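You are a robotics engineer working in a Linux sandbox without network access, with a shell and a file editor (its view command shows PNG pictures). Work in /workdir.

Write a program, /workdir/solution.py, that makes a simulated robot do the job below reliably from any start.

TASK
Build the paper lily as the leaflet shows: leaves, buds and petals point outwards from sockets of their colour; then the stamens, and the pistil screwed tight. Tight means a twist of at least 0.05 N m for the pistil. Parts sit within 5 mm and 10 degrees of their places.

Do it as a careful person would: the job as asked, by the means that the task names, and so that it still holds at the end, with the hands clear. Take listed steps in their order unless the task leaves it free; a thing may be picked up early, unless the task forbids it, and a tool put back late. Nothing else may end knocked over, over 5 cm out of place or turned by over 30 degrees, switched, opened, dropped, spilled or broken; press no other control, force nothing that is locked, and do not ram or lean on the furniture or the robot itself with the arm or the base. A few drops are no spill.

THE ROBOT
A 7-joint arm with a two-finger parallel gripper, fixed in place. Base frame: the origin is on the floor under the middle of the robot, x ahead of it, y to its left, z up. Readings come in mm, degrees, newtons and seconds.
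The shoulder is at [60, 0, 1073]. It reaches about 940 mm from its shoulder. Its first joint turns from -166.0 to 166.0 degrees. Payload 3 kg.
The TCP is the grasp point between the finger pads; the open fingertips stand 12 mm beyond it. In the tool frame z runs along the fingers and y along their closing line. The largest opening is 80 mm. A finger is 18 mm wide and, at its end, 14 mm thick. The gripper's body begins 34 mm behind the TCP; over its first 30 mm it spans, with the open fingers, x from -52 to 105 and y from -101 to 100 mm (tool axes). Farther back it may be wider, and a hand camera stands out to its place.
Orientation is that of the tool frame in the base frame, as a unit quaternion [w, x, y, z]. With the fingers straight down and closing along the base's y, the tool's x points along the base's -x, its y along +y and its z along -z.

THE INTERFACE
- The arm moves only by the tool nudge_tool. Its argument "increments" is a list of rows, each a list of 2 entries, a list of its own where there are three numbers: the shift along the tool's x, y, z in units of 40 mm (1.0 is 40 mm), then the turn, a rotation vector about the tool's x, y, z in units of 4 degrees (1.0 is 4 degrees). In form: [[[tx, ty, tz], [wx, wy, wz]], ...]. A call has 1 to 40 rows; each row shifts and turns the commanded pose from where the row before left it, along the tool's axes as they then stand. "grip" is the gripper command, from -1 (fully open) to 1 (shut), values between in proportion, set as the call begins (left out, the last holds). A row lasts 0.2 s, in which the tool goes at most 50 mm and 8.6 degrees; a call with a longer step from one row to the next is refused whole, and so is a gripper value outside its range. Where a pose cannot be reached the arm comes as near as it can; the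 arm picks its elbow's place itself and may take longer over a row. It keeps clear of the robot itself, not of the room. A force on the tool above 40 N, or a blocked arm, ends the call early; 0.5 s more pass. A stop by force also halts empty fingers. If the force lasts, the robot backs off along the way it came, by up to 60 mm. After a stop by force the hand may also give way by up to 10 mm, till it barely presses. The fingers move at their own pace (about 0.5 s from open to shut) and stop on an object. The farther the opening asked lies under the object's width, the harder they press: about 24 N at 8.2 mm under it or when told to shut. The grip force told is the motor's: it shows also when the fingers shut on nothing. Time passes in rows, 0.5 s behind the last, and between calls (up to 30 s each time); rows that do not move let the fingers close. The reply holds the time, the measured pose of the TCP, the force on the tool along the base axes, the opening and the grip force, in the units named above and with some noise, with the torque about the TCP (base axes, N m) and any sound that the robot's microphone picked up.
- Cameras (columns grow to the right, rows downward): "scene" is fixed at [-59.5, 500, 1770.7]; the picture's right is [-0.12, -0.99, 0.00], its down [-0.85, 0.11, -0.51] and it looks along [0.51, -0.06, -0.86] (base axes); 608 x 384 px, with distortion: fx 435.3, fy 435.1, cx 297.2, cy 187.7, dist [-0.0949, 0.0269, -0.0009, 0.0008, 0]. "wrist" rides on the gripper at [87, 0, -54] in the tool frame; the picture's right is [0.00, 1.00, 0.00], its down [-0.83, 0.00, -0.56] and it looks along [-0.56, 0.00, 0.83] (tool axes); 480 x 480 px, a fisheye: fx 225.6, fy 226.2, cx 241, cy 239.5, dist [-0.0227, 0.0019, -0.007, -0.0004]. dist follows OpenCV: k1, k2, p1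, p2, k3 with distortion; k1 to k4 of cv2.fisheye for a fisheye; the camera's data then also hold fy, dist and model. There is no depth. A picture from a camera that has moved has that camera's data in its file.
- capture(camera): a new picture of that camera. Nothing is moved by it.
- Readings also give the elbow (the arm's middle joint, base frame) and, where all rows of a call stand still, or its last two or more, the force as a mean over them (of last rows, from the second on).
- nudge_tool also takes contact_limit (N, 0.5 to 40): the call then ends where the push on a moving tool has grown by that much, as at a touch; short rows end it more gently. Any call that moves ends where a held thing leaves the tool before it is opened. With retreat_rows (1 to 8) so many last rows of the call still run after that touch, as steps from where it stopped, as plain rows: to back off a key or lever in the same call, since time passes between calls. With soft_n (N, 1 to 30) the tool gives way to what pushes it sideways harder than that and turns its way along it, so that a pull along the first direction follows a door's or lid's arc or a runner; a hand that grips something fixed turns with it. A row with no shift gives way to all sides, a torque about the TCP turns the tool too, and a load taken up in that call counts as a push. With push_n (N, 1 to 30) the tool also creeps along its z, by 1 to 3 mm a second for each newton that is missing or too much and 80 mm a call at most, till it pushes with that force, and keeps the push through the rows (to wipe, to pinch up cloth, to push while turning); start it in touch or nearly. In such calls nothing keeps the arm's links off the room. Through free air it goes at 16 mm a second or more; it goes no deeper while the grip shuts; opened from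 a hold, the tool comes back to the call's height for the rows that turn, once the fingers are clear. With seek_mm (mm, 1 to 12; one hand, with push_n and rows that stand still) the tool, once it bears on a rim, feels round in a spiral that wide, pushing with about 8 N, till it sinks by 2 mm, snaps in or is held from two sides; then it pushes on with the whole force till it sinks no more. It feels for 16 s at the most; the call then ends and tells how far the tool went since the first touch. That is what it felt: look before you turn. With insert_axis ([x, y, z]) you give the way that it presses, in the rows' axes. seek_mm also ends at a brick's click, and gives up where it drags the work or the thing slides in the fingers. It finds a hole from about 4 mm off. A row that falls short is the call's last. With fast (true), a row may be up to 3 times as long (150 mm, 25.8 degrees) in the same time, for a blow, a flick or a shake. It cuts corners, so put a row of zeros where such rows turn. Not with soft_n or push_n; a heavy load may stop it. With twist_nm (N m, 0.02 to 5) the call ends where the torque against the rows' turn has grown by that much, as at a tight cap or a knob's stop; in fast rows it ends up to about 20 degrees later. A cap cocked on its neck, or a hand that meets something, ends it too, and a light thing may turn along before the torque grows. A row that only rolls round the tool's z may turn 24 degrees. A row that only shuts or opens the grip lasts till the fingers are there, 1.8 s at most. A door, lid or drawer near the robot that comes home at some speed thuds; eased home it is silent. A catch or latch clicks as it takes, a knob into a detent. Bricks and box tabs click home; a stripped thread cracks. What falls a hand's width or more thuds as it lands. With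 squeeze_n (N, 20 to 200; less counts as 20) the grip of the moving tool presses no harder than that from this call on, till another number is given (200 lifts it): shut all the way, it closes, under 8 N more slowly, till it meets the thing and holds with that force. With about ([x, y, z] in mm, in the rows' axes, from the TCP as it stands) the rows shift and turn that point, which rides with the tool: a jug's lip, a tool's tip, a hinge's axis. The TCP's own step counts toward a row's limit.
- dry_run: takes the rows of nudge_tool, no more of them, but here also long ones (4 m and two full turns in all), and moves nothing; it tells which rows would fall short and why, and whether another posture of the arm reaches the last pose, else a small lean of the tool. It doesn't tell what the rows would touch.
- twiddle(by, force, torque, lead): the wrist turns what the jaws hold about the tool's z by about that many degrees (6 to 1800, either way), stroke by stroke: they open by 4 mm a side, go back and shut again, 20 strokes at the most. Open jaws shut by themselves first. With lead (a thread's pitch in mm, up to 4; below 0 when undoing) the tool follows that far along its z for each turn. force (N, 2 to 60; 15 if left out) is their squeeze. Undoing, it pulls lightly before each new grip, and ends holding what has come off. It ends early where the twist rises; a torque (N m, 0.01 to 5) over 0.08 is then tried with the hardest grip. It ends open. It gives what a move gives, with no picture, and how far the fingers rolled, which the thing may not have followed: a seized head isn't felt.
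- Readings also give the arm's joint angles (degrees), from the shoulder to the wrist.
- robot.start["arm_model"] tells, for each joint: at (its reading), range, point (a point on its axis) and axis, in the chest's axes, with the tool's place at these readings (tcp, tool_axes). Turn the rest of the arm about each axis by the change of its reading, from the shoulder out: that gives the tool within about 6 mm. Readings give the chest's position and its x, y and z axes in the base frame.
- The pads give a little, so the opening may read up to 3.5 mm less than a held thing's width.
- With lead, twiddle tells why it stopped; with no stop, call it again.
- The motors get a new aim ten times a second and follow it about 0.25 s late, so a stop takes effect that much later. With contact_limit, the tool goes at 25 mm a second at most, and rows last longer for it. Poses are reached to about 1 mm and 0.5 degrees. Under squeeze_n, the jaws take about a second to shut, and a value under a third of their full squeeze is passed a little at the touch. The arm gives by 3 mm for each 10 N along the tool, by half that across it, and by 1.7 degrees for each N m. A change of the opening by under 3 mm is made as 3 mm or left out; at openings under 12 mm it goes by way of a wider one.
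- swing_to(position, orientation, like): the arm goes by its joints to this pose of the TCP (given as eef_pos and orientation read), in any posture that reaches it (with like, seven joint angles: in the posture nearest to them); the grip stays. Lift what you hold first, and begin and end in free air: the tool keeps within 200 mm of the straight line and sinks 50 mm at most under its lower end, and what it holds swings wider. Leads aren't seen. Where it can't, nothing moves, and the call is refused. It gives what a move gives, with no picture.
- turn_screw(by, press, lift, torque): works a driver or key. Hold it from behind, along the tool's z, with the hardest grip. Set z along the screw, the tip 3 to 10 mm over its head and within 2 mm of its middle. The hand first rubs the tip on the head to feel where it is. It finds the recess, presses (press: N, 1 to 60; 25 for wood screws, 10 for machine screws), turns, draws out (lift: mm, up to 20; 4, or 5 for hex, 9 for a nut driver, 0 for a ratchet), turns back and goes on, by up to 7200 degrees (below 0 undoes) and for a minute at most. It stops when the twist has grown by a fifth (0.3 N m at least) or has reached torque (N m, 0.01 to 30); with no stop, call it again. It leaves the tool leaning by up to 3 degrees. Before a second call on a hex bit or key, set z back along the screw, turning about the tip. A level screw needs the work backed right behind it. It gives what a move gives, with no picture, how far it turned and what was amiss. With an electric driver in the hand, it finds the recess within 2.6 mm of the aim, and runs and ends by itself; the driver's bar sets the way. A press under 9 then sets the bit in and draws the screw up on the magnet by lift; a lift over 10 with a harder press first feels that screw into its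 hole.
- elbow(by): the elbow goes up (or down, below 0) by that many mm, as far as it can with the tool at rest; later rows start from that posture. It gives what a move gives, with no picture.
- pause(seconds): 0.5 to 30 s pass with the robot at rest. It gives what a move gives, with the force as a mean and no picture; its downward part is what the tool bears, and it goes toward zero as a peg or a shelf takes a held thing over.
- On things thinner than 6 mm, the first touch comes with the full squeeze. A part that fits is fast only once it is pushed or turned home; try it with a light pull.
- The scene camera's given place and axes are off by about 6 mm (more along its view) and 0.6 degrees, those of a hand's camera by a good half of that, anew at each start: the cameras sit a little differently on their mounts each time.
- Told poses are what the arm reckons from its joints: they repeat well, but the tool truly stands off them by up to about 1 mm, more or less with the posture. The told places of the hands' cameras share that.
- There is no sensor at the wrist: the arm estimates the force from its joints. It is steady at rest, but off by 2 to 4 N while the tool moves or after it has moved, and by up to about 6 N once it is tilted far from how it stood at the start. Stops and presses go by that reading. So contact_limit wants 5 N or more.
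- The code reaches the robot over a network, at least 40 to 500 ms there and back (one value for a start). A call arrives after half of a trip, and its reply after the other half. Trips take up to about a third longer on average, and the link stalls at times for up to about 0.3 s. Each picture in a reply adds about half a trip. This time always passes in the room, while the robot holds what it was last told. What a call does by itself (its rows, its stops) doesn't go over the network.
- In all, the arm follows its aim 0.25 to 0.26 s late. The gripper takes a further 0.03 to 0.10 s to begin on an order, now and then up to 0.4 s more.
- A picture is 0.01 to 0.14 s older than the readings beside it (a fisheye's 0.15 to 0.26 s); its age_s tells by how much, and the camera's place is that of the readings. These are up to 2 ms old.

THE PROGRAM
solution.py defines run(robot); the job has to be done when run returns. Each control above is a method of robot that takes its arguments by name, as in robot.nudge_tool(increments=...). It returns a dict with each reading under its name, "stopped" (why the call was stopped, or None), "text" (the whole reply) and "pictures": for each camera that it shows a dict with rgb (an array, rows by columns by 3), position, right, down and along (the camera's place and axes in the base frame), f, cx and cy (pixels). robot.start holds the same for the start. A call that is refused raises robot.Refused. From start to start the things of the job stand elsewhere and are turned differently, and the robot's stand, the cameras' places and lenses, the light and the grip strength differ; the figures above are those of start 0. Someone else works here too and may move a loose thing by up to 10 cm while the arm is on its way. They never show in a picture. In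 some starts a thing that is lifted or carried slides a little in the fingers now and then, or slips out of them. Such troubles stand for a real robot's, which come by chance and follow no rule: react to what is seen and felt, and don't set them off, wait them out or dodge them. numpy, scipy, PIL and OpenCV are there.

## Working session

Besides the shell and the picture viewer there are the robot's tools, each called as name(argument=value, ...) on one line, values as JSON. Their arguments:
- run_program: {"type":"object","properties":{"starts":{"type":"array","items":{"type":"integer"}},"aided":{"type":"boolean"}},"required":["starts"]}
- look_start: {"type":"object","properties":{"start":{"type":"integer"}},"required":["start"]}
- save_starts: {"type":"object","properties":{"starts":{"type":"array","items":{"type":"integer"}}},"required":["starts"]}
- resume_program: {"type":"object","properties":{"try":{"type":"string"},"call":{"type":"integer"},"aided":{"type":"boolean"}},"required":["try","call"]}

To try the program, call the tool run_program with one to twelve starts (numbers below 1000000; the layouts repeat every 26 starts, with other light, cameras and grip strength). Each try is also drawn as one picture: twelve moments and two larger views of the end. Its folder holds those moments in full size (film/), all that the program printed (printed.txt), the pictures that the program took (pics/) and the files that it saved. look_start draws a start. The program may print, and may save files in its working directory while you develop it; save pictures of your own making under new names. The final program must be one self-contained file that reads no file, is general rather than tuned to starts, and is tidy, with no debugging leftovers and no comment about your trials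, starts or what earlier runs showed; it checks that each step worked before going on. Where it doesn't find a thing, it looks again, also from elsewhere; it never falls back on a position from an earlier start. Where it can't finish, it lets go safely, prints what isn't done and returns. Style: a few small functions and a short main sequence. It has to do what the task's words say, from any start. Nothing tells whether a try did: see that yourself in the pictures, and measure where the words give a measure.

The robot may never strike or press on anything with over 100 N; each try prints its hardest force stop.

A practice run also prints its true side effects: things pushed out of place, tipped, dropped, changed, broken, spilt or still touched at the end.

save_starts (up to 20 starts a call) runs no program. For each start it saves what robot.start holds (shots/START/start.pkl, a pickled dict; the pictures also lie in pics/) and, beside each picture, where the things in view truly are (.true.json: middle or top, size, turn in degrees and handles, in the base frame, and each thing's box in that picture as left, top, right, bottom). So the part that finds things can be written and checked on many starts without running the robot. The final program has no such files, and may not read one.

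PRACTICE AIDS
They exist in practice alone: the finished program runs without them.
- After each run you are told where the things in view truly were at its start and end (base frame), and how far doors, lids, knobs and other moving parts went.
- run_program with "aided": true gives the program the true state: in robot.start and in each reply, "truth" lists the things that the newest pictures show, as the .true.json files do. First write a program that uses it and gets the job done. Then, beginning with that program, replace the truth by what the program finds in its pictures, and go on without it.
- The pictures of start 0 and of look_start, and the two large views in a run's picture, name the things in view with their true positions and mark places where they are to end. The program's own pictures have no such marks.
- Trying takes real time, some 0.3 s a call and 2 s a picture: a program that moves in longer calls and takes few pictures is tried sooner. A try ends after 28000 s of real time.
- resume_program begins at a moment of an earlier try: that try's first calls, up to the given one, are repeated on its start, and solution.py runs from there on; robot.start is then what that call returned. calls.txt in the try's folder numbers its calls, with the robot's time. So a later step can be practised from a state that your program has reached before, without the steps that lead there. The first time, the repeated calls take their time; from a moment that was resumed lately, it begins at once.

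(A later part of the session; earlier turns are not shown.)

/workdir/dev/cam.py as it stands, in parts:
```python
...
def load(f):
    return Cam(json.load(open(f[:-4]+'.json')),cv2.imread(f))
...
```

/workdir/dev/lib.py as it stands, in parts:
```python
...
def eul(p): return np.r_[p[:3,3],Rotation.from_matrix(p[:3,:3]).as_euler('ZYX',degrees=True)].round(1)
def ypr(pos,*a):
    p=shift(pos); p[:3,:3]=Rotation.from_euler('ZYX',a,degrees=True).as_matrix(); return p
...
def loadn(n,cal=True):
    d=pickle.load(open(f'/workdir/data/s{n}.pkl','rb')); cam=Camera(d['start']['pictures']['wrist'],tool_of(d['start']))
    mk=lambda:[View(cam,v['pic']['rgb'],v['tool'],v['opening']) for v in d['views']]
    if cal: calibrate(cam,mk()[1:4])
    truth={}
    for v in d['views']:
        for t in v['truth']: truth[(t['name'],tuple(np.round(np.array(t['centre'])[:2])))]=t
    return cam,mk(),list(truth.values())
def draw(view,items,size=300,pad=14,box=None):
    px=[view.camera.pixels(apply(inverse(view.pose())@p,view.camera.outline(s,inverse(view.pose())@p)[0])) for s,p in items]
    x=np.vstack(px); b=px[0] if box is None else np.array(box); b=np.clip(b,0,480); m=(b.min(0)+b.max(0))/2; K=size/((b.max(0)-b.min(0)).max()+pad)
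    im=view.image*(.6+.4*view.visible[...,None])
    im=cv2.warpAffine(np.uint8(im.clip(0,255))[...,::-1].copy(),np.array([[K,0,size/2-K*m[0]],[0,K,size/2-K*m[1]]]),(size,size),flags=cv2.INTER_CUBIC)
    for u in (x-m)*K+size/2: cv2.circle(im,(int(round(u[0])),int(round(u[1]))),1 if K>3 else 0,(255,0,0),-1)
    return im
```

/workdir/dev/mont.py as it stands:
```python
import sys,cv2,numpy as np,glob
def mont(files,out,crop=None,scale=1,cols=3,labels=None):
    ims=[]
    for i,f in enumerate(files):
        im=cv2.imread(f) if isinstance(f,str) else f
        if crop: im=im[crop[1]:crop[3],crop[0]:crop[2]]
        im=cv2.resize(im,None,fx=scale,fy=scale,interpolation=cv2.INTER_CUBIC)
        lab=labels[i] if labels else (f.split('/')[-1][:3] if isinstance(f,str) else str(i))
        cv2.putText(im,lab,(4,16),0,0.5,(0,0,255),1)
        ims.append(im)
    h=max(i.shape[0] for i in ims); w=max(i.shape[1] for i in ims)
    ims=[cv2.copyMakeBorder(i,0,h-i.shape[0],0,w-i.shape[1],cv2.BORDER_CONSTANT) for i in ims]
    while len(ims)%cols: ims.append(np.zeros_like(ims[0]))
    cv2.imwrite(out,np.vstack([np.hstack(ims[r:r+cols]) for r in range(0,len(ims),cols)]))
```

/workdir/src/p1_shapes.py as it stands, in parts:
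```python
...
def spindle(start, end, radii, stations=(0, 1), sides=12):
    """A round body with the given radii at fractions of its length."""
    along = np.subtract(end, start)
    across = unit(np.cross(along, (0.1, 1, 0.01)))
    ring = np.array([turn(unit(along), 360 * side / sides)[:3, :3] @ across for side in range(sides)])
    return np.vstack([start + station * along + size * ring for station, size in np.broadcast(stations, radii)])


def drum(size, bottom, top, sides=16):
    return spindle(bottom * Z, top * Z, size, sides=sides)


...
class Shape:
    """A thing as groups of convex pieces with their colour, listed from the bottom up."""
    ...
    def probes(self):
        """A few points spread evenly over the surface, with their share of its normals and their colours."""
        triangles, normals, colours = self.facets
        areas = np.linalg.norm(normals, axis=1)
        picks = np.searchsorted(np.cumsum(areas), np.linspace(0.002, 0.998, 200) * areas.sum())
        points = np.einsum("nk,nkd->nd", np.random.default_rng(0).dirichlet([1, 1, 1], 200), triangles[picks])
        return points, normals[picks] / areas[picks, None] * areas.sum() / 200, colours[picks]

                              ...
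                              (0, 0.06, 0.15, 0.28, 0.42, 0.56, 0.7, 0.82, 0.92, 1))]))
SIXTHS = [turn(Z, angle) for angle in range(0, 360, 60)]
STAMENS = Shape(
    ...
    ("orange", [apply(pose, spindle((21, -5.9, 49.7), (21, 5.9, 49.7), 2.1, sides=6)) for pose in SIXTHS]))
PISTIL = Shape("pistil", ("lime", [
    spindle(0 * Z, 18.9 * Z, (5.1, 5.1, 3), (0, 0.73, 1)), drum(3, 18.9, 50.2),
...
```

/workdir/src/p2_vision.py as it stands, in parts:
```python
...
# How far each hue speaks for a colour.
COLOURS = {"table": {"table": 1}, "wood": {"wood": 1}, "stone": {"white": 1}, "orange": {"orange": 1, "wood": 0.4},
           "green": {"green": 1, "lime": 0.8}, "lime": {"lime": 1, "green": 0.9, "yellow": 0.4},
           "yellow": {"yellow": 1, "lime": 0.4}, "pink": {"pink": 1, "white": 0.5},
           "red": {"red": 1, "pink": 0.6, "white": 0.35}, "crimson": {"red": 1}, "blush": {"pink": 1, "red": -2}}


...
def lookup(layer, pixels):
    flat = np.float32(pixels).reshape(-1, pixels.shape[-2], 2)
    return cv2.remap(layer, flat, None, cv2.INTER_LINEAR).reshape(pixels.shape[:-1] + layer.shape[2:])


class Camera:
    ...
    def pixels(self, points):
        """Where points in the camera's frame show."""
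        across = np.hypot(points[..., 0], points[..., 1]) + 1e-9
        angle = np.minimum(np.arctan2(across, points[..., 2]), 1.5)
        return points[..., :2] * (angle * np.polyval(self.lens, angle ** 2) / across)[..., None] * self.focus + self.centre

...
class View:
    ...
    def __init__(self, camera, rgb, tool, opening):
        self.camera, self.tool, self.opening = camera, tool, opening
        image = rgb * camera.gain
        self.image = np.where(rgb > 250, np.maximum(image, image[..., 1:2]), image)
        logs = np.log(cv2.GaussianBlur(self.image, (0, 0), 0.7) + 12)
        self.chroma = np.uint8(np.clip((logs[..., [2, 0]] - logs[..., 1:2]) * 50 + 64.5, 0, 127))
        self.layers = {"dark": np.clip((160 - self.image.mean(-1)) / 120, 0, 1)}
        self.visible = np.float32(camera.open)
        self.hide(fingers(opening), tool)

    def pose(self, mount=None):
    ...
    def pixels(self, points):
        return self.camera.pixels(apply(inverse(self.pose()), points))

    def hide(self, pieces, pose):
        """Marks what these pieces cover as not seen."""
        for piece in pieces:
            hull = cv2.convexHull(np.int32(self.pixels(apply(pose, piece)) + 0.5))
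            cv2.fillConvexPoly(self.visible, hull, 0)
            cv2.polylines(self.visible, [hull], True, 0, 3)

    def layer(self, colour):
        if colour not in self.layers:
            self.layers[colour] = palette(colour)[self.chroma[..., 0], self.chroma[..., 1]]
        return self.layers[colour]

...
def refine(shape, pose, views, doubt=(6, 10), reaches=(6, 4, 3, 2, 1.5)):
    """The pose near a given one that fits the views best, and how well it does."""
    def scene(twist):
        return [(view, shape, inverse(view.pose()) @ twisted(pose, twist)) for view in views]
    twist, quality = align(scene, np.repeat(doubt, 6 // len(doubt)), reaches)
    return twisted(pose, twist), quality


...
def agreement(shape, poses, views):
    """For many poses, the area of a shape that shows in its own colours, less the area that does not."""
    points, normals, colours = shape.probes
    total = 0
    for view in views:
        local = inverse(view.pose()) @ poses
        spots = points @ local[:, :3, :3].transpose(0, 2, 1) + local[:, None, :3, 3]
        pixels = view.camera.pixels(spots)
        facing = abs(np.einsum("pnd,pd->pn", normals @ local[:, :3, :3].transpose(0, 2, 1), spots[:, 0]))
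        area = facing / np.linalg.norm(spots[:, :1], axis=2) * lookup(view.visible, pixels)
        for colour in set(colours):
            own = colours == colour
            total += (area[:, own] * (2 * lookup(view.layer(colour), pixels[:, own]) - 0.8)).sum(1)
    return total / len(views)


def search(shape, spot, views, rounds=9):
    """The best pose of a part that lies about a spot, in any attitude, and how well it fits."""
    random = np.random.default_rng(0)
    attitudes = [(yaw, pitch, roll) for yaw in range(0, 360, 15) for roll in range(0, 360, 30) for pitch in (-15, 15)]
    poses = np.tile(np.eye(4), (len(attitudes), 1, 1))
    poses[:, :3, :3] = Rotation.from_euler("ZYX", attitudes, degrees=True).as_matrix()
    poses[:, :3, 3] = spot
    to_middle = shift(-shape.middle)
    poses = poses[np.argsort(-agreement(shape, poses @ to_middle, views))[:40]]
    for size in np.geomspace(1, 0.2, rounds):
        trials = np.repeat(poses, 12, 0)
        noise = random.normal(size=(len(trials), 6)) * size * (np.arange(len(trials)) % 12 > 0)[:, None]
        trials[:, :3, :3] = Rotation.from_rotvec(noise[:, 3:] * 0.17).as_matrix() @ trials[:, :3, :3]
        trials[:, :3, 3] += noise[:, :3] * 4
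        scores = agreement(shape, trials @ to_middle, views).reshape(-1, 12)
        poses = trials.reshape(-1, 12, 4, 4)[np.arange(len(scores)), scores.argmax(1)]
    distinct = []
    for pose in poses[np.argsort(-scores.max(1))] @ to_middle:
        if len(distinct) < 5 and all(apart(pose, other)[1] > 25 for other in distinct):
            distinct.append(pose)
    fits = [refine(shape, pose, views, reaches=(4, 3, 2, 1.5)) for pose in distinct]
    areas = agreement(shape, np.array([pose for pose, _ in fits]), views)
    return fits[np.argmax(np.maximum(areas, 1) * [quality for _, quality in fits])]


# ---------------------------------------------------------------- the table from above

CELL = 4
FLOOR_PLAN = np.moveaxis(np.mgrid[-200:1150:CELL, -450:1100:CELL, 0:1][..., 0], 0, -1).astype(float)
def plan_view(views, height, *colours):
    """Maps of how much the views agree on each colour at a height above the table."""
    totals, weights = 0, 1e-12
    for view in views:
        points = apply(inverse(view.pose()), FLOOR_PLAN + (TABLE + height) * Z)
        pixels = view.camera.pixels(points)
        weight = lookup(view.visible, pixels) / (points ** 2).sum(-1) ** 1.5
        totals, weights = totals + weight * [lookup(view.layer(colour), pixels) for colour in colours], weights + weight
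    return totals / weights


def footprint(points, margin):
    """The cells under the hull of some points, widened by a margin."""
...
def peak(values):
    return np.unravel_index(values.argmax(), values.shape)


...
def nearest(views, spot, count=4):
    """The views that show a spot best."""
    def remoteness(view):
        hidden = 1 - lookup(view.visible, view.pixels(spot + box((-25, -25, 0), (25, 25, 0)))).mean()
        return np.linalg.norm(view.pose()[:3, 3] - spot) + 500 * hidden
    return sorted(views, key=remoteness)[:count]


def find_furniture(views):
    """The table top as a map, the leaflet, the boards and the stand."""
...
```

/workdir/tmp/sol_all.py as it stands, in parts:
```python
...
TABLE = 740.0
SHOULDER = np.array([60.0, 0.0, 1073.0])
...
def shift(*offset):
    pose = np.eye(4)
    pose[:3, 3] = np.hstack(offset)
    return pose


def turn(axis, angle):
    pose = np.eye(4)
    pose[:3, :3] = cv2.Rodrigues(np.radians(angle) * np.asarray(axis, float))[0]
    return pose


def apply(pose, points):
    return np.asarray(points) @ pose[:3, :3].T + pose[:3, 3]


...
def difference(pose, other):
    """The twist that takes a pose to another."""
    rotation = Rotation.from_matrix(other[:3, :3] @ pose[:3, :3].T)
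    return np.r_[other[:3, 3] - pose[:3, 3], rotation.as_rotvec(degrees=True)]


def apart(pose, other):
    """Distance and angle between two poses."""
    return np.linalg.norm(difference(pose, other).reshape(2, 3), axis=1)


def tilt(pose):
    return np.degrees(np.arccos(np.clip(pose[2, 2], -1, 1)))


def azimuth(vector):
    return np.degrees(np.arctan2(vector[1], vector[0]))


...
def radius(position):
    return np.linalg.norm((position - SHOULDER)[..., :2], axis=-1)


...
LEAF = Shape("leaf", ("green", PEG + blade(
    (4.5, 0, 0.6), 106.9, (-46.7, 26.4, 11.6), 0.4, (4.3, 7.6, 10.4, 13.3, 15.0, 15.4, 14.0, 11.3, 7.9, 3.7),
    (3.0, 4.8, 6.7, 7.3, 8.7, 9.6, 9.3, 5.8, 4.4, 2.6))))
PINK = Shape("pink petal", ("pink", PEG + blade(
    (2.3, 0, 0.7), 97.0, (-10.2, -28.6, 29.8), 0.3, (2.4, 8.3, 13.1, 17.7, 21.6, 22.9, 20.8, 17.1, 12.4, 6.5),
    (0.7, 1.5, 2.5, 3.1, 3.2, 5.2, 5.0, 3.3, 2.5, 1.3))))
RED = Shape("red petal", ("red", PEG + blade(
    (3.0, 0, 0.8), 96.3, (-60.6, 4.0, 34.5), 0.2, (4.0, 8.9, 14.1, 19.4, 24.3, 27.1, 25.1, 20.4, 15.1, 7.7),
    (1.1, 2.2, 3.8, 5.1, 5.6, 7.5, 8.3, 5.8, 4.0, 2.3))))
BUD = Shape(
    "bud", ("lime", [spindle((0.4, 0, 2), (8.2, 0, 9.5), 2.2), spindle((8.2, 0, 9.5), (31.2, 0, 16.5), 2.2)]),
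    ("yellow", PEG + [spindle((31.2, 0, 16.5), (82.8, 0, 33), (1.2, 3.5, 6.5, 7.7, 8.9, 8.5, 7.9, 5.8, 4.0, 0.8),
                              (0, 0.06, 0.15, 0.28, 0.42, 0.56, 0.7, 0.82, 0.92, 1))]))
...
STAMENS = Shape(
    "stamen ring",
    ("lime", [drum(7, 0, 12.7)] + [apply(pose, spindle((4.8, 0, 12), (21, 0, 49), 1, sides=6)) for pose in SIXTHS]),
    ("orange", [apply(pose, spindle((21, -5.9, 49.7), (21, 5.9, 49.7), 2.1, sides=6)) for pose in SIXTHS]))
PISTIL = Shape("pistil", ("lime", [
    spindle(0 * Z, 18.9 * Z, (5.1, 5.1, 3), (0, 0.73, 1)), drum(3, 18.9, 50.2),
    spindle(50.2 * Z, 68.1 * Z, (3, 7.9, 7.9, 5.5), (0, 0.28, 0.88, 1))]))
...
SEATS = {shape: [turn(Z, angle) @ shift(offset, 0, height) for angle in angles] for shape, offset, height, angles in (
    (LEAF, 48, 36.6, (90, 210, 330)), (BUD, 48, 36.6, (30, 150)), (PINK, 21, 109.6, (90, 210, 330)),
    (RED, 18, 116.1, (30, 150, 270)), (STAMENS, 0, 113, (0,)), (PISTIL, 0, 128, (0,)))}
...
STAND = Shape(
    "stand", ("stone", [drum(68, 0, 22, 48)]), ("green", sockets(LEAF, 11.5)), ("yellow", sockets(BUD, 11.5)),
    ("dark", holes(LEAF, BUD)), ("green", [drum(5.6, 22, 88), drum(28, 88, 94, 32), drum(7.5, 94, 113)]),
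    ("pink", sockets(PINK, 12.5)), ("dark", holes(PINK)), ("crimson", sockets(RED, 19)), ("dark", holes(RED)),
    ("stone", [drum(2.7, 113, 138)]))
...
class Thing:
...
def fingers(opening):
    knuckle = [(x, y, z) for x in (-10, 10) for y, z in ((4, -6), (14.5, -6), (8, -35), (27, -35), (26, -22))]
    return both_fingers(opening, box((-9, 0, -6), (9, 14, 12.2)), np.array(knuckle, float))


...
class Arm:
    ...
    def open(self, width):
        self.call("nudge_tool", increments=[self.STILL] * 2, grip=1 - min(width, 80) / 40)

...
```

View /workdir/tmp/a.png

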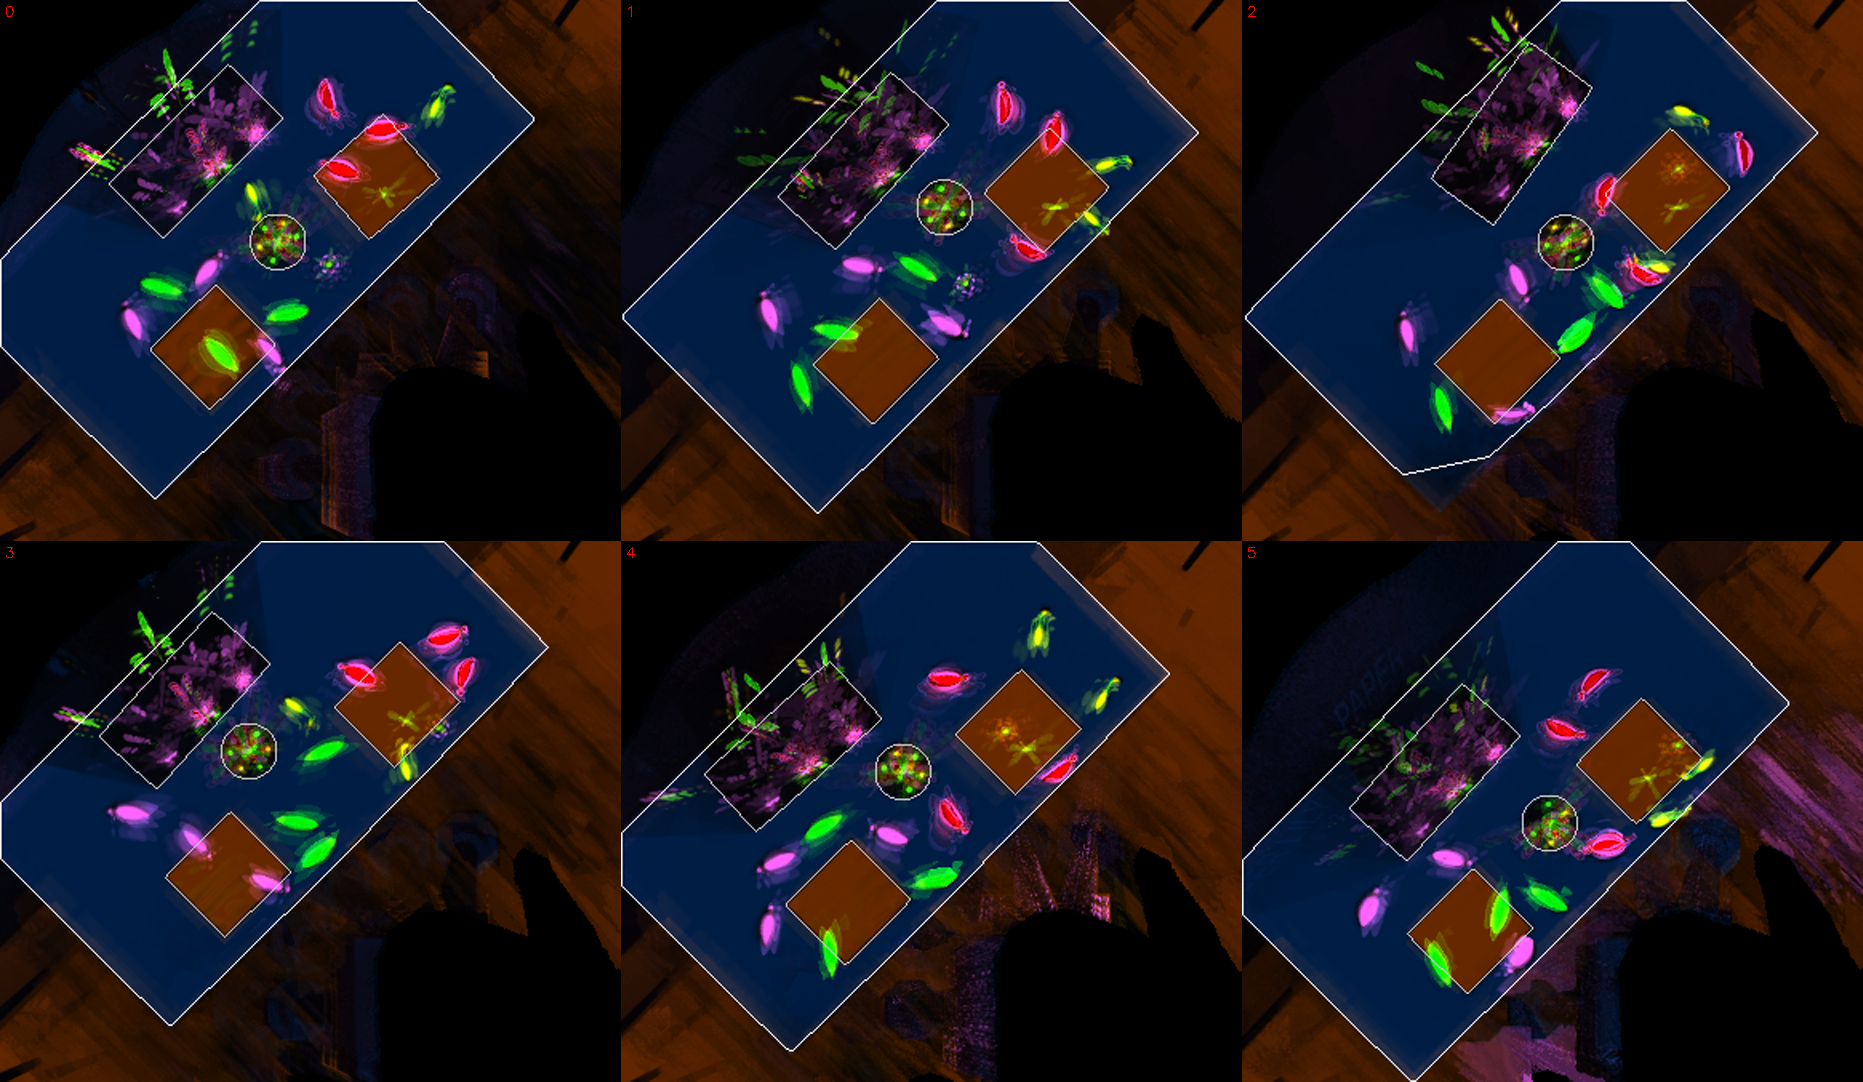

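```bash
cd /workdir && cat >> src/p2_vision.py <<'E'


# What gives each part away: a colour, the size of its patch and the heights at which it may be.
MARKS = {RED: ("crimson", 12, (12, 24, 40)), PINK: ("blush", 12, (12, 24, 40)), LEAF: ("green", 12, (12, 24, 40)),
         BUD: ("yellow", 8, (9, 20, 32, 45)), PISTIL: ("lime", 3, (7, 17, 60, 70)), STAMENS: ("lime", 3, (8, 17))}


def find_parts(shape, count, views, area):
    """Up to so many loose parts of one shape within an area of the map."""
    colour, size, heights = MARKS[shape]
    votes = np.array([ndimage.gaussian_filter(plan_view(views, height, colour)[0] * area, size / CELL)
                      for height in heights])
    fits = []
    for _ in range(count + 3):
        level, *cell = peak(votes)
        if votes[level][tuple(cell)] < 0.08 or sum(quality > 0.6 for _, quality in fits) == count:
            break
        spot = FLOOR_PLAN[tuple(cell)] + (TABLE + heights[level]) * Z
        pose, quality = search(shape, spot, nearest(views, spot))
        votes[:, footprint(spot[None], 2 * size + 8)] = 0
        if quality > 0.3 and all(np.linalg.norm(apply(pose - other, shape.middle)) > 15 for other, _ in fits):
            fits.append((pose, quality))
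            votes[:, footprint(apply(pose, shape.corners), 8)] = 0
    return [(Thing(shape, pose), q) for pose, q in sorted(fits, key=lambda fit: -fit[1])[:count]]
E
./py - <<'E'
import re
s=open('src/p2_vision.py').read()
s=s.replace('''    attitudes = [(yaw, pitch, roll) for yaw in range(0, 360, 15) for roll in range(0, 360, 30) for pitch in (-15, 15)]
    poses = np.tile(np.eye(4), (len(attitudes), 1, 1))
    poses[:, :3, :3] = Rotation.from_euler("ZYX", attitudes, degrees=True).as_matrix()
    poses[:, :3, 3] = spot
    to_middle = shift(-shape.middle)
''','''    attitudes = list(product(range(0, 360, 15), (-15, 0, 15), range(0, 360, 30)))
    poses = np.tile(shift(spot), (len(attitudes), 1, 1))
    poses[:, :3, :3] = Rotation.from_euler("ZYX", attitudes, degrees=True).as_matrix()
    to_middle = shift(-MARKS[shape][3] * np.ones(3))
''').replace("shift(-MARKS[shape][3] * np.ones(3))","shift(np.negative(MARKS[shape][0]))")
a=s.index('# What gives each part away'); b=s.index('def find_parts')
s=s[:a]+s[b:]
s=s.replace('''def search(shape''','''# What gives each part away: a patch's place on it, colour and size, and the heights at which it may be.
MARKS = {RED: ((50, 0, 22), "crimson", 12, (12, 24, 40)), PINK: ((50, 0, 18), "blush", 12, (12, 24, 40)),
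         LEAF: ((54, 0, 18), "green", 12, (12, 24, 40)), BUD: ((55, 0, 24), "yellow", 8, (9, 20, 32, 45)),
         PISTIL: ((0, 0, 60), "lime", 3, (8, 17, 60, 70)), STAMENS: ((0, 0, 9), "lime", 3, (9, 18))}


def search(shape''').replace("colour, size, heights = MARKS[shape]","_, colour, size, heights = MARKS[shape]")
open('src/p2_vision.py','w').write(s)
E
cat > tmp/t.py <<'E'
from lib import *
ns=[int(a) for a in sys.argv[2:]]; out={}
CEN={LEAF:(51.5,0,6),PINK:(45.7,0,6.5),RED:(44,0,7),BUD:(39,0,11),STAMENS:(0,0,26),PISTIL:(0,0,34)}
for n in ns:
    t0=time.time(); cam,V,T=loadn(n); V=V[:10]
    top,th,st=find_furniture(V); area=footprint(FLOOR_PLAN[top],30)&~footprint(th[0].skin,5)&~footprint(st.skin,0); txt=''; out[n]=[]
    for sh in MARKS:
        F=find_parts(sh,len(SEATS[sh]),V,area); tt=[t for t in T if sh.name in t['name']]; txt+=f' |{sh.name[:4]} {len(F)}/{len(tt)}'
        for p,q in F:
            area&=~footprint(p.skin,4); c=apply(p.pose,CEN[sh]); t=min(tt,key=lambda t:np.linalg.norm(t['centre']-c))
            e=np.linalg.norm(t['centre']-c); dy=(eul(p.pose)[3]-t['yaw']+180)%360-180 if sh not in(PISTIL,STAMENS) else 0; dt=tilt(p.pose)-t['tilt']
            txt+=f' {q:.2f}'+(f'(e{e:.0f} y{dy:.0f} t{dt:.0f})' if e>4 or abs(dy)>4 or abs(dt)>5 else '')
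            out[n].append((sh.name,p.pose,q))
    print(n,round(time.time()-t0),txt,flush=True); pickle.dump((out[n],[t.pose for t in th],st.pose,top),open(f'data/f{n}.pkl','wb'))
E
(./py tmp/t.py a 0 1 2 3 4 5 6 & ./py tmp/t.py b 7 8 9 10 11 12; wait) 2>&1 | sort -n; cat py
```

```text
0 15  |red  3/3 0.88(e5 y0 t-1) 0.84(e7 y1 t-1) 0.61(e6 y2 t-1) |pink 3/3 0.88 0.86 0.80 |leaf 3/4 0.86 0.85 0.84 |bud 2/2 0.83 0.81(e2 y1 t8) |pist 1/1 0.75 |stam 0/1
1 16  |red  3/3 0.84 0.82 0.72(e7 y1 t-2) |pink 3/3 0.96 0.93 0.93 |leaf 3/4 0.91 0.91 0.85 |bud 2/2 0.74(e3 y-2 t20) 0.69(e3 y-4 t-24) |pist 1/1 0.40(e351 y0 t35) |stam 0/1
2 14  |red  3/3 0.90(e6 y0 t-0) 0.90(e6 y0 t-2) 0.80(e9 y-2 t-1) |pink 3/3 0.94 0.93 0.92 |leaf 3/4 0.93 0.91 0.91 |bud 2/2 0.79(e4 y-1 t-20) 0.76 |pist 1/1 0.74 |stam 0/1
3 14  |red  3/3 0.76(e6 y1 t-1) 0.73(e7 y-1 t7) 0.68 |pink 3/3 0.96 0.96 0.94 |leaf 3/4 0.94 0.89 0.85 |bud 2/2 0.82 0.75(e2 y-2 t-20) |pist 1/1 0.81 |stam 0/1
4 14  |red  3/3 0.83(e6 y1 t1) 0.76(e6 y1 t-1) 0.68(e9 y2 t-2) |pink 3/3 0.90 0.88 0.88 |leaf 3/4 0.89 0.87 0.86 |bud 2/2 0.75(e2 y-3 t-19) 0.69(e2 y-3 t-22) |pist 1/1 0.75 |stam 0/1
5 16  |red  3/3 0.78(e7 y-1 t-1) 0.72(e6 y1 t-2) 0.71 |pink 3/3 0.94 0.93 0.88 |leaf 3/4 0.92 0.90 0.88(e6 y4 t-7) |bud 2/2 0.77(e3 y0 t22) 0.65(e4 y-11 t-45) |pist 1/1 0.33(e369 y0 t30) |stam 1/1 0.50
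6 14  |red  3/3 0.86(e5 y-0 t0) 0.83(e8 y1 t-2) 0.81(e5 y1 t-1) |pink 3/3 0.94 0.89 0.89 |leaf 3/4 0.92 0.91 0.90 |bud 2/2 0.79(e2 y-2 t-23) 0.79(e4 y-4 t-23) |pist 1/1 0.83 |stam 0/1
7 14  |red  3/3 0.84(e4 y1 t0) 0.81(e5 y1 t-1) 0.73(e6 y1 t-1) |pink 3/3 0.92 0.91 0.90 |leaf 3/4 0.94 0.93 0.91 |bud 2/2 0.83(e1 y-0 t-12) 0.80(e2 y1 t5) |pist 1/1 0.71(e495 y0 t139) |stam 1/1 0.51
8 14  |red  3/3 0.73(e8 y1 t-2) 0.72(e6 y1 t-3) 0.66(e9 y1 t-1) |pink 3/3 0.90 0.90 0.86 |leaf 3/4 0.84(e5 y0 t-0) 0.76 0.70 |bud 2/2 0.75(e2 y-1 t-7) 0.68(e2 y2 t14) |pist 1/1 0.76 |stam 0/1
9 15  |red  3/3 0.86(e5 y1 t-0) 0.82(e6 y1 t-2) 0.70(e7 y-5 t11) |pink 3/3 0.94 0.88 0.83 |leaf 3/4 0.87 0.85 0.85 |bud 2/2 0.78(e4 y-0 t11) 0.72(e1 y-3 t-15) |pist 1/1 0.78 |stam 0/1
10 15  |red  3/3 0.88(e6 y-0 t0) 0.78(e9 y1 t-2) 0.78(e5 y1 t-2) |pink 3/3 0.92 0.90 0.87 |leaf 3/4 0.92 0.92 0.89 |bud 2/2 0.80(e3 y-0 t-9) 0.76(e3 y3 t6) |pist 1/1 0.84 |stam 1/1 0.37
11 15  |red  3/3 0.89(e6 y1 t-2) 0.83(e7 y2 t-3) 0.82(e8 y0 t-2) |pink 3/3 0.95 0.95 0.94 |leaf 3/4 0.93 0.90 0.90 |bud 2/2 0.86(e2 y0 t5) 0.85 |pist 1/1 0.87 |stam 1/1 0.53
12 15  |red  3/3 0.80(e6 y0 t-1) 0.79(e5 y0 t2) 0.76(e8 y-1 t4) |pink 3/3 0.92 0.91 0.91 |leaf 3/4 0.94 0.89 0.88 |bud 2/2 0.73(e3 y-3 t-29) 0.72(e8 y11 t10) |pist 1/1 0.77 |stam 1/1 0.51
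#!/bin/bash
cd /workdir; PYTHONPATH=$PYTHONPATH:/workdir/dev OMP_NUM_THREADS=1 OPENBLAS_NUM_THREADS=1 exec python3 "$@"
```

```bash
cd /workdir && cat > tmp/t.py <<'E'
from lib import *
ims=[];im2=[]
for n in (0,1,2,5,6,8,9,12):
    cam,V,T=loadn(n); V=V[:10]
    t=[t for t in T if 'stamen' in t['name']][0]; p=ypr(np.array(t['centre'])-26*Z,t['yaw'],0,0); c=nearest(V,p[:3,3])
    p2,q=refine(STAMENS,p,c,(3,3,2,1,1,10),(3,2,1.5)); print(n,difference(p,p2),round(q,2),agreement(STAMENS,p2[None],c),end=' ')
    v=c[0]; b=v.pixels(apply(p,STAMENS.corners)); ims.append(draw(v,[(STAMENS,shift(0,0,5000))],230,box=b))
    im0=v.image.copy(); v.image=np.dstack([v.layer('orange'),v.layer('lime'),v.layer('table')*.5])*255; im2.append(draw(v,[(STAMENS,shift(0,0,5000))],230,box=b)); v.image=im0
    t=[t for t in T if 'pistil' in t['name']][0]; p=ypr(np.array(t['centre'])-34*Z,t['yaw'],0,0); c=nearest(V,p[:3,3])
    p2,q=refine(PISTIL,p,c,(3,3,2,1,1,10),(3,2,1.5)); print(difference(p,p2),round(q,2),agreement(PISTIL,p2[None],c))
mont(ims+im2,'tmp/a.png',cols=8)
E
./py tmp/t.py
```

```text
0 [-0.38  1.32 -1.41 -0.28  0.59 -0.21] 0.27 [-279.7] [ 0.71  0.7  -1.67  0.35 -0.37 -0.36] 0.74 [54.04]
1 [ 1.82  0.68  0.61 -0.14 -0.31  0.72] 0.22 [-307.9] [ 1.11  0.69  0.5   0.7  -0.18 -0.7 ] 0.65 [-147.49]
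2 [ 0.67  1.4  -1.66  0.16  0.14 -0.71] 0.24 [-220.98] [ 2.14  0.83 -1.46  0.17 -0.53  1.26] 0.73 [81.8]
5 [ 1.02  0.6  -1.02 -0.33 -0.12 -0.41] 0.5 [28.66] [ 1.64  1.22 -0.43  0.47 -1.07  2.43] 0.62 [-83.66]
6 [ 1.18  1.71 -1.36  0.07  0.19  0.03] 0.4 [-203.43] [ 2.01  1.92 -0.92  0.42 -0.29  2.94] 0.81 [87.98]
8 [ 0.92  1.61 -1.11  0.41 -0.35  0.44] 0.15 [-327.71] [-0.32  1.62 -1.6   0.18 -0.36 -2.53] 0.77 [-15.82]
9 [-0.68  1.74  0.06  0.43  0.11  0.7 ] 0.26 [-193.08] [-0.86  0.49 -0.87  0.04 -0.    3.97] 0.8 [60.9]
12 [-1.85  2.1   1.14 -0.06  0.08 -0.04] 0.5 [-48.28] [-2.56  0.65  0.72 -0.08  0.24  1.01] 0.79 [63.65]
```

View /workdir/tmp/a.png

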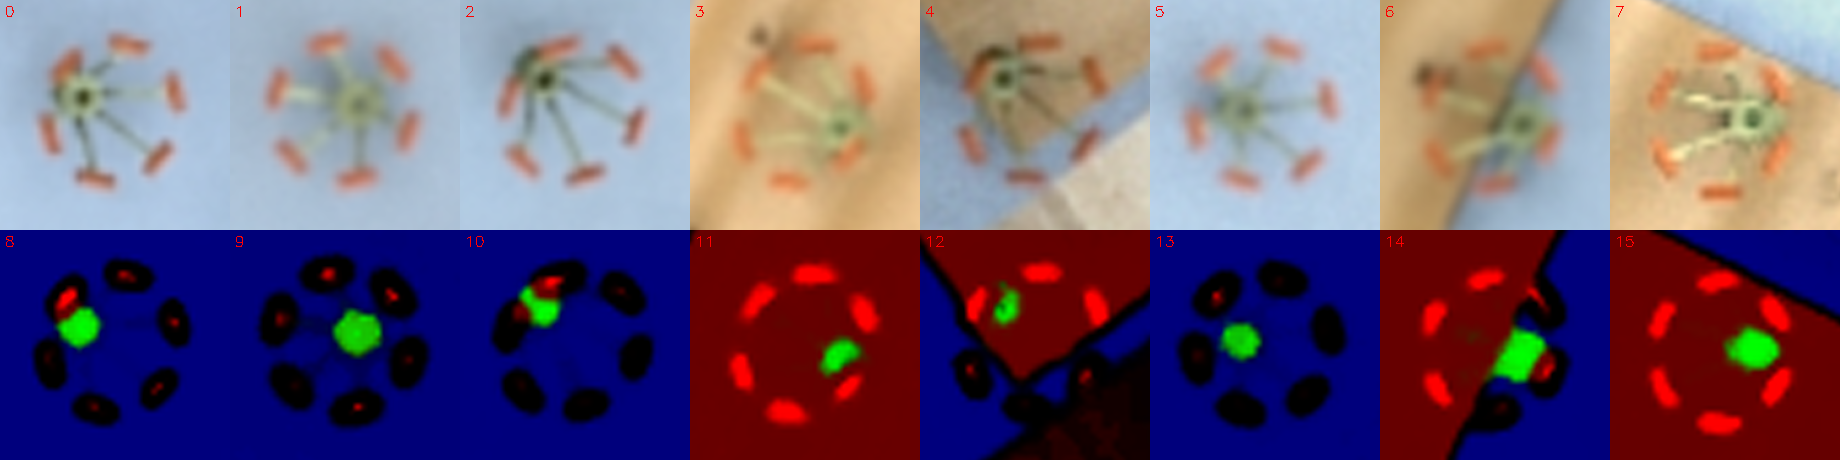

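```bash
cd /workdir && ./py - <<'E'
s=open('src/p1_shapes.py').read()
a=s.index('SIXTHS = '); b=s.index('PISTIL = ')
s=s[:a]+'''STAMENS = Shape("stamen ring", ("lime", [drum(7, 0, 12.7)]), ("orange", [
    apply(turn(Z, angle), spindle((21, -5.9, 49.7), (21, 5.9, 49.7), 2.1, sides=6)) for angle in range(0, 360, 60)]))
'''+s[b:]
s=s.replace("normals[picks] / areas[picks, None] * areas.sum() / 200","normals[picks] / areas[picks, None] / 200").replace("with their share of its normals and their colours","with their normals, scaled to a total of 1, and their colours")
open('src/p1_shapes.py','w').write(s)
s=open('src/p2_vision.py').read()
s=s.replace('''"orange": {"orange": 1, "wood": 0.4},
           "green"''','''"crimson": {"red": 1},
           "orange": {"orange": 1, "pink": 0.8, "red": 0.6, "wood": 0.3}, "green"''').replace(''' "crimson": {"red": 1}, "blush"''',''' "blush"''')
s=s.replace("the area of a shape that shows in its own colours, less the area that does not","the share of a shape that shows in its own colours, less the share that does not")
a=s.index('def search('); b=s.index('# ---------------------------------------------------------------- the table from above')
s=s[:a]+'''def search(shape, spot, views):
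    """The best pose of a part whose mark lies about a spot, in any attitude, and how well it fits."""
    random, from_mark = np.random.default_rng(0), shift(np.negative(MARKS[shape][0]))
    attitudes = list(product(range(0, 360, 15), (-15, 15), range(0, 360, 30)))
    poses = np.tile(shift(spot), (len(attitudes), 1, 1))
    poses[:, :3, :3] = Rotation.from_euler("ZYX", attitudes, degrees=True).as_matrix()
    poses = poses[np.argsort(-agreement(shape, poses @ from_mark, views))[:40]]
    for size in np.geomspace(1, 0.2, 9):
        trials = np.repeat(poses, 12, 0)
        noise = random.normal(size=(len(trials), 6)) * size * (np.arange(len(trials)) % 12 > 0)[:, None]
        trials[:, :3, :3] = Rotation.from_rotvec(noise[:, 3:] * 0.2).as_matrix() @ trials[:, :3, :3]
        trials[:, :3, 3] += noise[:, :3] * 4
        scores = agreement(shape, trials @ from_mark, views).reshape(-1, 12)
        poses = trials.reshape(-1, 12, 4, 4)[np.arange(len(scores)), scores.argmax(1)]
    starts = []
    for pose in poses[np.argsort(-scores.max(1))]:
        if len(starts) < 5 and all(apart(pose, other)[1] > 20 for other in starts):
            starts.append(pose)
    if shape in (STAMENS, PISTIL):
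        starts += [shift(spot) @ turn(Z, yaw) for yaw in (0, 20, 40)]
    poses, qualities = zip(*(refine(shape, pose @ from_mark, views, reaches=(4, 3, 2, 1.5)) for pose in starts))
    best = np.argmax(qualities + agreement(shape, np.array(poses), views))
    return poses[best], qualities[best]


'''+s[b:]
s=s.replace('''    for _ in range(count + 3):''','''    for _ in range(count + 4):''').replace("sum(quality > 0.6 for _, quality in fits) == count","sum(quality > 0.75 for _, quality in fits) == count")
open('src/p2_vision.py','w').write(s)
E
cat > dev/tfind.py <<'E'
from lib import *
ns=[int(a) for a in sys.argv[1:]]; out={}
CEN={LEAF:(51.5,0,6),PINK:(45.7,0,6.5),RED:(44,0,12),BUD:(39,0,11),STAMENS:(0,0,26),PISTIL:(0,0,34)}
for n in ns:
    t0=time.time(); cam,V,T=loadn(n); V=V[:10]
    top,th,st=find_furniture(V); area=footprint(FLOOR_PLAN[top],30)&~footprint(th[0].skin,5)&~footprint(st.skin,0); txt=''; out[n]=[]
    for sh in MARKS:
        F=find_parts(sh,len(SEATS[sh]),V,area); tt=[t for t in T if sh.name in t['name'] and t['name']!='leaflet']; txt+=f' |{sh.name[:4]} {len(F)}/{len(tt)}'
        for p,q in F:
            area&=~footprint(p.skin,4); c=apply(p.pose,CEN[sh]); t=min(tt,key=lambda t:np.linalg.norm(t['centre']-c))
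            e=np.linalg.norm(t['centre']-c); dy=(eul(p.pose)[3]-t['yaw']+180)%360-180 if sh not in(PISTIL,STAMENS) else 0; dt=tilt(p.pose)-t['tilt']
            txt+=f' {q:.2f}'+(f'(e{e:.0f} y{dy:.0f} t{dt:.0f})' if e>5 or abs(dy)>4 or abs(dt)>5 else '')
            out[n].append((sh.name,p.pose,q))
    print(n,round(time.time()-t0),txt,flush=True); pickle.dump((out[n],[t.pose for t in th],st.pose,top),open(f'data/f{n}.pkl','wb'))
E
(./py dev/tfind.py 0 1 2 3 4 5 6 & ./py dev/tfind.py 7 8 9 10 11 12; wait) 2>&1 | sort -n
cat > tmp/t.py <<'E'
from lib import *
ims=[]
for n in (1,2,4,5,6,12):
    cam,V,T=loadn(n); F=pickle.load(open(f'data/f{n}.pkl','rb'))[0]
    for name,p,q in F:
        if name=='bud': ims.append(draw(nearest(V[:10],p[:3,3])[0],[(BUD,p)],320)); print(eul(p),apply(p,BUD.corners)[:,2].min().round(1),end=' ')
mont(ims,'tmp/a.png',cols=6)
E
./py tmp/t.py
```

```text
0 16  |red  3/3 0.87 0.85 0.61 |pink 3/3 0.88 0.85 0.81 |leaf 3/3 0.85 0.85 0.84 |bud 2/2 0.82 0.80(e3 y1 t10) |pist 1/1 0.74 |stam 1/1 0.82
1 16  |red  3/3 0.82 0.82 0.73 |pink 3/3 0.96 0.93 0.93 |leaf 3/3 0.93 0.90 0.83 |bud 2/2 0.75(e3 y-2 t19) 0.72 |pist 1/1 0.66 |stam 1/1 0.89
2 10  |red  3/3 0.90 0.89 0.79 |pink 3/3 0.94 0.93 0.93 |leaf 3/3 0.93 0.91 0.90 |bud 2/2 0.82(e3 y1 t9) 0.78 |pist 1/1 0.76 |stam 1/1 0.88
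3 12  |red  3/3 0.75 0.74(e5 y-2 t7) 0.68 |pink 3/3 0.97 0.96 0.94 |leaf 3/3 0.93 0.89 0.85 |bud 2/2 0.83 0.76(e2 y-2 t-17) |pist 1/1 0.82 |stam 1/1 0.89
4 16  |red  3/3 0.82 0.75 0.73(e4 y-2 t6) |pink 3/3 0.90 0.89 0.87 |leaf 3/3 0.89 0.85 0.84 |bud 2/2 0.78(e3 y-1 t13) 0.70(e2 y-2 t-19) |pist 1/1 0.77 |stam 1/1 0.86
5 17  |red  3/3 0.79 0.74 0.55(e7 y1 t3) |pink 3/3 0.94 0.93 0.88 |leaf 3/3 0.92 0.90 0.90 |bud 2/2 0.76(e3 y0 t19) 0.67(e2 y-4 t-24) |pist 0/1 |stam 1/1 0.82
6 12  |red  3/3 0.86 0.83 0.81 |pink 3/3 0.93 0.90 0.89 |leaf 3/3 0.92 0.91 0.90 |bud 2/2 0.79(e2 y-0 t-11) 0.79(e4 y-6 t-30) |pist 1/1 0.84 |stam 1/1 0.84
7 15  |red  3/3 0.85 0.84 0.74 |pink 3/3 0.92 0.92 0.90 |leaf 3/3 0.94 0.93 0.92 |bud 2/2 0.85(e2 y-0 t-9) 0.80 |pist 1/1 0.81 |stam 1/1 0.86
8 17  |red  3/3 0.73 0.71 0.70(e5 y2 t-2) |pink 3/3 0.91 0.90 0.86 |leaf 3/3 0.86 0.76 0.70 |bud 2/2 0.76 0.69(e2 y2 t15) |pist 1/1 0.77 |stam 1/1 0.82
9 14  |red  3/3 0.85 0.80 0.71(e2 y-5 t11) |pink 3/3 0.94 0.88 0.83 |leaf 3/3 0.88 0.85 0.85 |bud 2/2 0.79(e4 y-0 t8) 0.73 |pist 1/1 0.81 |stam 0/1
10 12  |red  3/3 0.88 0.79 0.77(e5 y1 t-2) |pink 3/3 0.92 0.90 0.88 |leaf 3/3 0.92 0.91 0.89 |bud 2/2 0.79(e3 y0 t-8) 0.75 |pist 1/1 0.84 |stam 1/1 0.87
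11 13  |red  3/3 0.88 0.82 0.81 |pink 3/3 0.95 0.95 0.93 |leaf 3/3 0.91 0.91 0.89 |bud 2/2 0.86(e2 y0 t8) 0.85 |pist 1/1 0.87 |stam 1/1 0.83
12 14  |red  3/3 0.79 0.77 0.77 |pink 3/3 0.92 0.91 0.90 |leaf 3/3 0.93 0.90 0.87 |bud 2/2 0.76 0.72(e7 y6 t-0) |pist 1/1 0.79 |stam 1/1 0.81
[566.2 102.6 754.3 -92.7  -2.9 108.7] 740.8 [601.8 -48.5 743.5  31.2  -4.4  81.6] 738.3 [ 749.5 -172.2  743.4  124.9   -7.3   89.8] 738.6 [ 561.8 -117.8  731.7   48.4    9.     6.1] 717.2 [570.7  52.5 744.4 -46.6  -8.3  94.3] 739.3 [664.7 275.9 743.8 -81.2   4.9  62.1] 734.5 [849.1 -59.3 745.1  90.2  -9.9 100.3] 739.7 [494.6 112.7 745.9 -86.5   9.7  56.1] 735.4 [724.9 -38.5 753.7 -53.4   9.1  79.3] 740.6 [507.9 195.9 741.7  15.    8.7  50.2] 730.2 [557.6  -9.4 752.  -32.9  -3.7  95.9] 744.2 [461.5  -4.3 735.2 107.5   2.7  11.4] 720.9 
```

View /workdir/tmp/a.png

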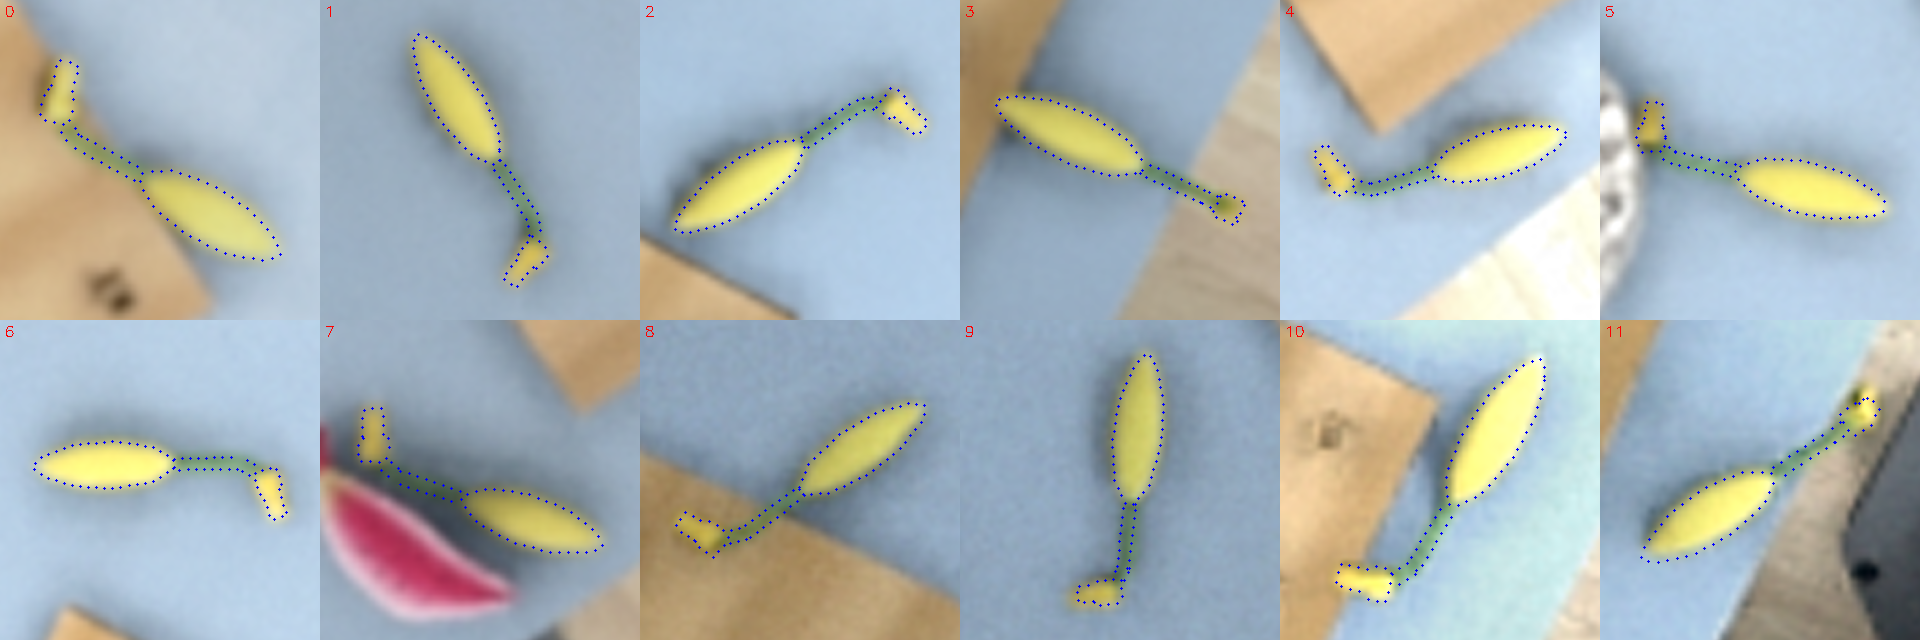

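```bash
cd /workdir && cat > tmp/t.py <<'E'
from lib import *
ims=[]
for n,sh in ((5,PISTIL),(9,STAMENS),(1,PISTIL)):
    cam,V,T=loadn(n); V=V[:10]; t=[t for t in T if sh.name in t['name']][0]; print(t['centre'])
    _,colour,size,heights=MARKS[sh]; c=((np.array(t['centre'])-FLOOR_PLAN[0,0])[:2]/4).round().astype(int)
    for h in heights:
        m=ndimage.gaussian_filter(plan_view(V,h,colour)[0],size/4); print(h,m[c[0]-2:c[0]+3,c[1]-2:c[1]+3].max().round(2))
    p=shift(np.array(t['centre'])-(34 if sh is PISTIL else 26)*Z); sp=apply(p,MARKS[sh][0]); r=search(sh,sp,nearest(V,sp)); print(eul(r[0]),r[1])
    for v in nearest(V,sp): ims.append(draw(v,[(sh,r[0])],200))
mont(ims,'tmp/a.png',cols=8)
E
./py tmp/t.py
```

```text
[629.0, 14.0, 783.0]
8 0.18
17 0.26
60 0.49
70 0.56
[630.8  15.3 748.4  42.8  -1.4  -0.5] 0.6221330617512382
[683.0, -1.0, 766.0]
9 0.45
18 0.42
[682.4   2.1 740.  -12.6   0.4   1.6] 0.70538784311677
[462.0, 173.0, 783.0]
8 0.15
17 0.21
60 0.5
70 0.54
[463.1 173.9 749.5  41.   -0.8   0.8] 0.6459606918865931
```

```bash
cd /workdir && ./py - <<'E'
s=open('src/p2_vision.py').read()
s=s.replace('''        self.visible = np.float32(camera.open)
        self.hide(fingers(opening), tool)
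''','''        self.visible, self.unexplained = np.float32(camera.open), np.float32(camera.open)
        self.blot(self.visible, fingers(opening), tool)
''').replace('''    def hide(self, pieces, pose):
        """Marks what these pieces cover as not seen."""''','''    def blot(self, mask, pieces, pose):
        """Clears what these pieces cover in a mask."""''').replace("cv2.fillConvexPoly(self.visible, hull, 0)","cv2.fillConvexPoly(mask, hull, 0)").replace("cv2.polylines(self.visible, [hull]","cv2.polylines(mask, [hull]")
s=s.replace('''        totals, weights = totals + weight * [lookup(view.layer(colour), pixels) for colour in colours], weights + weight
''','''        totals = totals + weight * [lookup(view.layer(colour) * view.unexplained, pixels) for colour in colours]
        weights = weights + weight
''')
open('src/p2_vision.py','w').write(s)
s=open('dev/tfind.py').read()
s=s.replace("area&=~footprint(p.skin,4);","[v.blot(v.unexplained,sh.pieces,p.pose) for v in V];").replace("txt=''; out","[v.blot(v.unexplained,STAND.pieces,st.pose) for v in V]; txt=''; out").replace("or abs(dt)>5","or (abs(dt)>5 and sh is not BUD)")
open('dev/tfind.py','w').write(s)
E
(./py dev/tfind.py 0 1 2 3 4 5 6 & ./py dev/tfind.py 7 8 9 10 11 12; wait) 2>&1 | sort -n | cut -c1-175 | awk '{print $1,$2,substr($0,index($0,"|pist"))}'; ./py - <<'E'
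from lib import *
for n in range(13):
    F,th,st,top=pickle.load(open(f'data/f{n}.pkl','rb')); print(n,len(F),'stand r',radius(st[:3,3]).round(),'far:',[(nm[:3],int(radius(p[:3,3])),int((azimuth(p[:3,0])-azimuth(p[:3,3]-SHOULDER)+180)%360-180)) for nm,p,q in F if radius(p[:3,3])>770])
E
```

```text
0 17 |pist 1/1 0.74 |stam 1/1 0.82
1 17 |pist 1/1 0.66 |stam 1/1 0.89
2 11 |pist 1/1 0.76 |stam 1/1 0.88
3 13 |pist 1/1 0.82 |stam 1/1 0.89
4 15 |pist 1/1 0.77 |stam 1/1 0.86
5 17 |pist 1/1 0.62 |stam 1/1 0.82
6 11 |pist 1/1 0.84 |stam 1/1 0.84
7 16 |pist 1/1 0.81 |stam 1/1 0.86
8 17 |pist 1/1 0.77 |stam 1/1 0.82
9 17 |pist 1/1 0.81 |stam 0/1
10 12 |pist 1/1 0.84 |stam 1/1 0.87
11 12 |pist 1/1 0.87 |stam 1/1 0.83
12 13 |pist 1/1 0.79 |stam 1/1 0.81
0 13 stand r 631.0 far: [('red', 780, 91), ('red', 847, -14), ('pin', 850, 133), ('bud', 874, 177)]
1 13 stand r 465.0 far: [('pin', 819, -144), ('lea', 907, -123), ('sta', 771, 0)]
2 13 stand r 640.0 far: [('red', 803, 162), ('red', 889, 155), ('pin', 822, 131)]
3 13 stand r 615.0 far: [('red', 814, 10), ('red', 800, -26), ('lea', 791, 70), ('sta', 781, 12)]
4 13 stand r 671.0 far: [('red', 840, 177), ('red', 791, 46), ('sta', 773, 15)]
5 13 stand r 563.0 far: [('bud', 791, 94)]
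6 13 stand r 555.0 far: []
7 13 stand r 727.0 far: [('red', 858, 41), ('lea', 779, -29)]
8 13 stand r 528.0 far: []
9 12 stand r 739.0 far: [('red', 815, -131), ('red', 871, 96), ('pin', 919, -157)]
10 13 stand r 668.0 far: [('red', 837, -46), ('pin', 927, -147)]
11 13 stand r 648.0 far: [('red', 785, 58), ('pin', 798, -135), ('bud', 914, -171)]
12 13 stand r 507.0 far: [('pin', 792, 81)]
```

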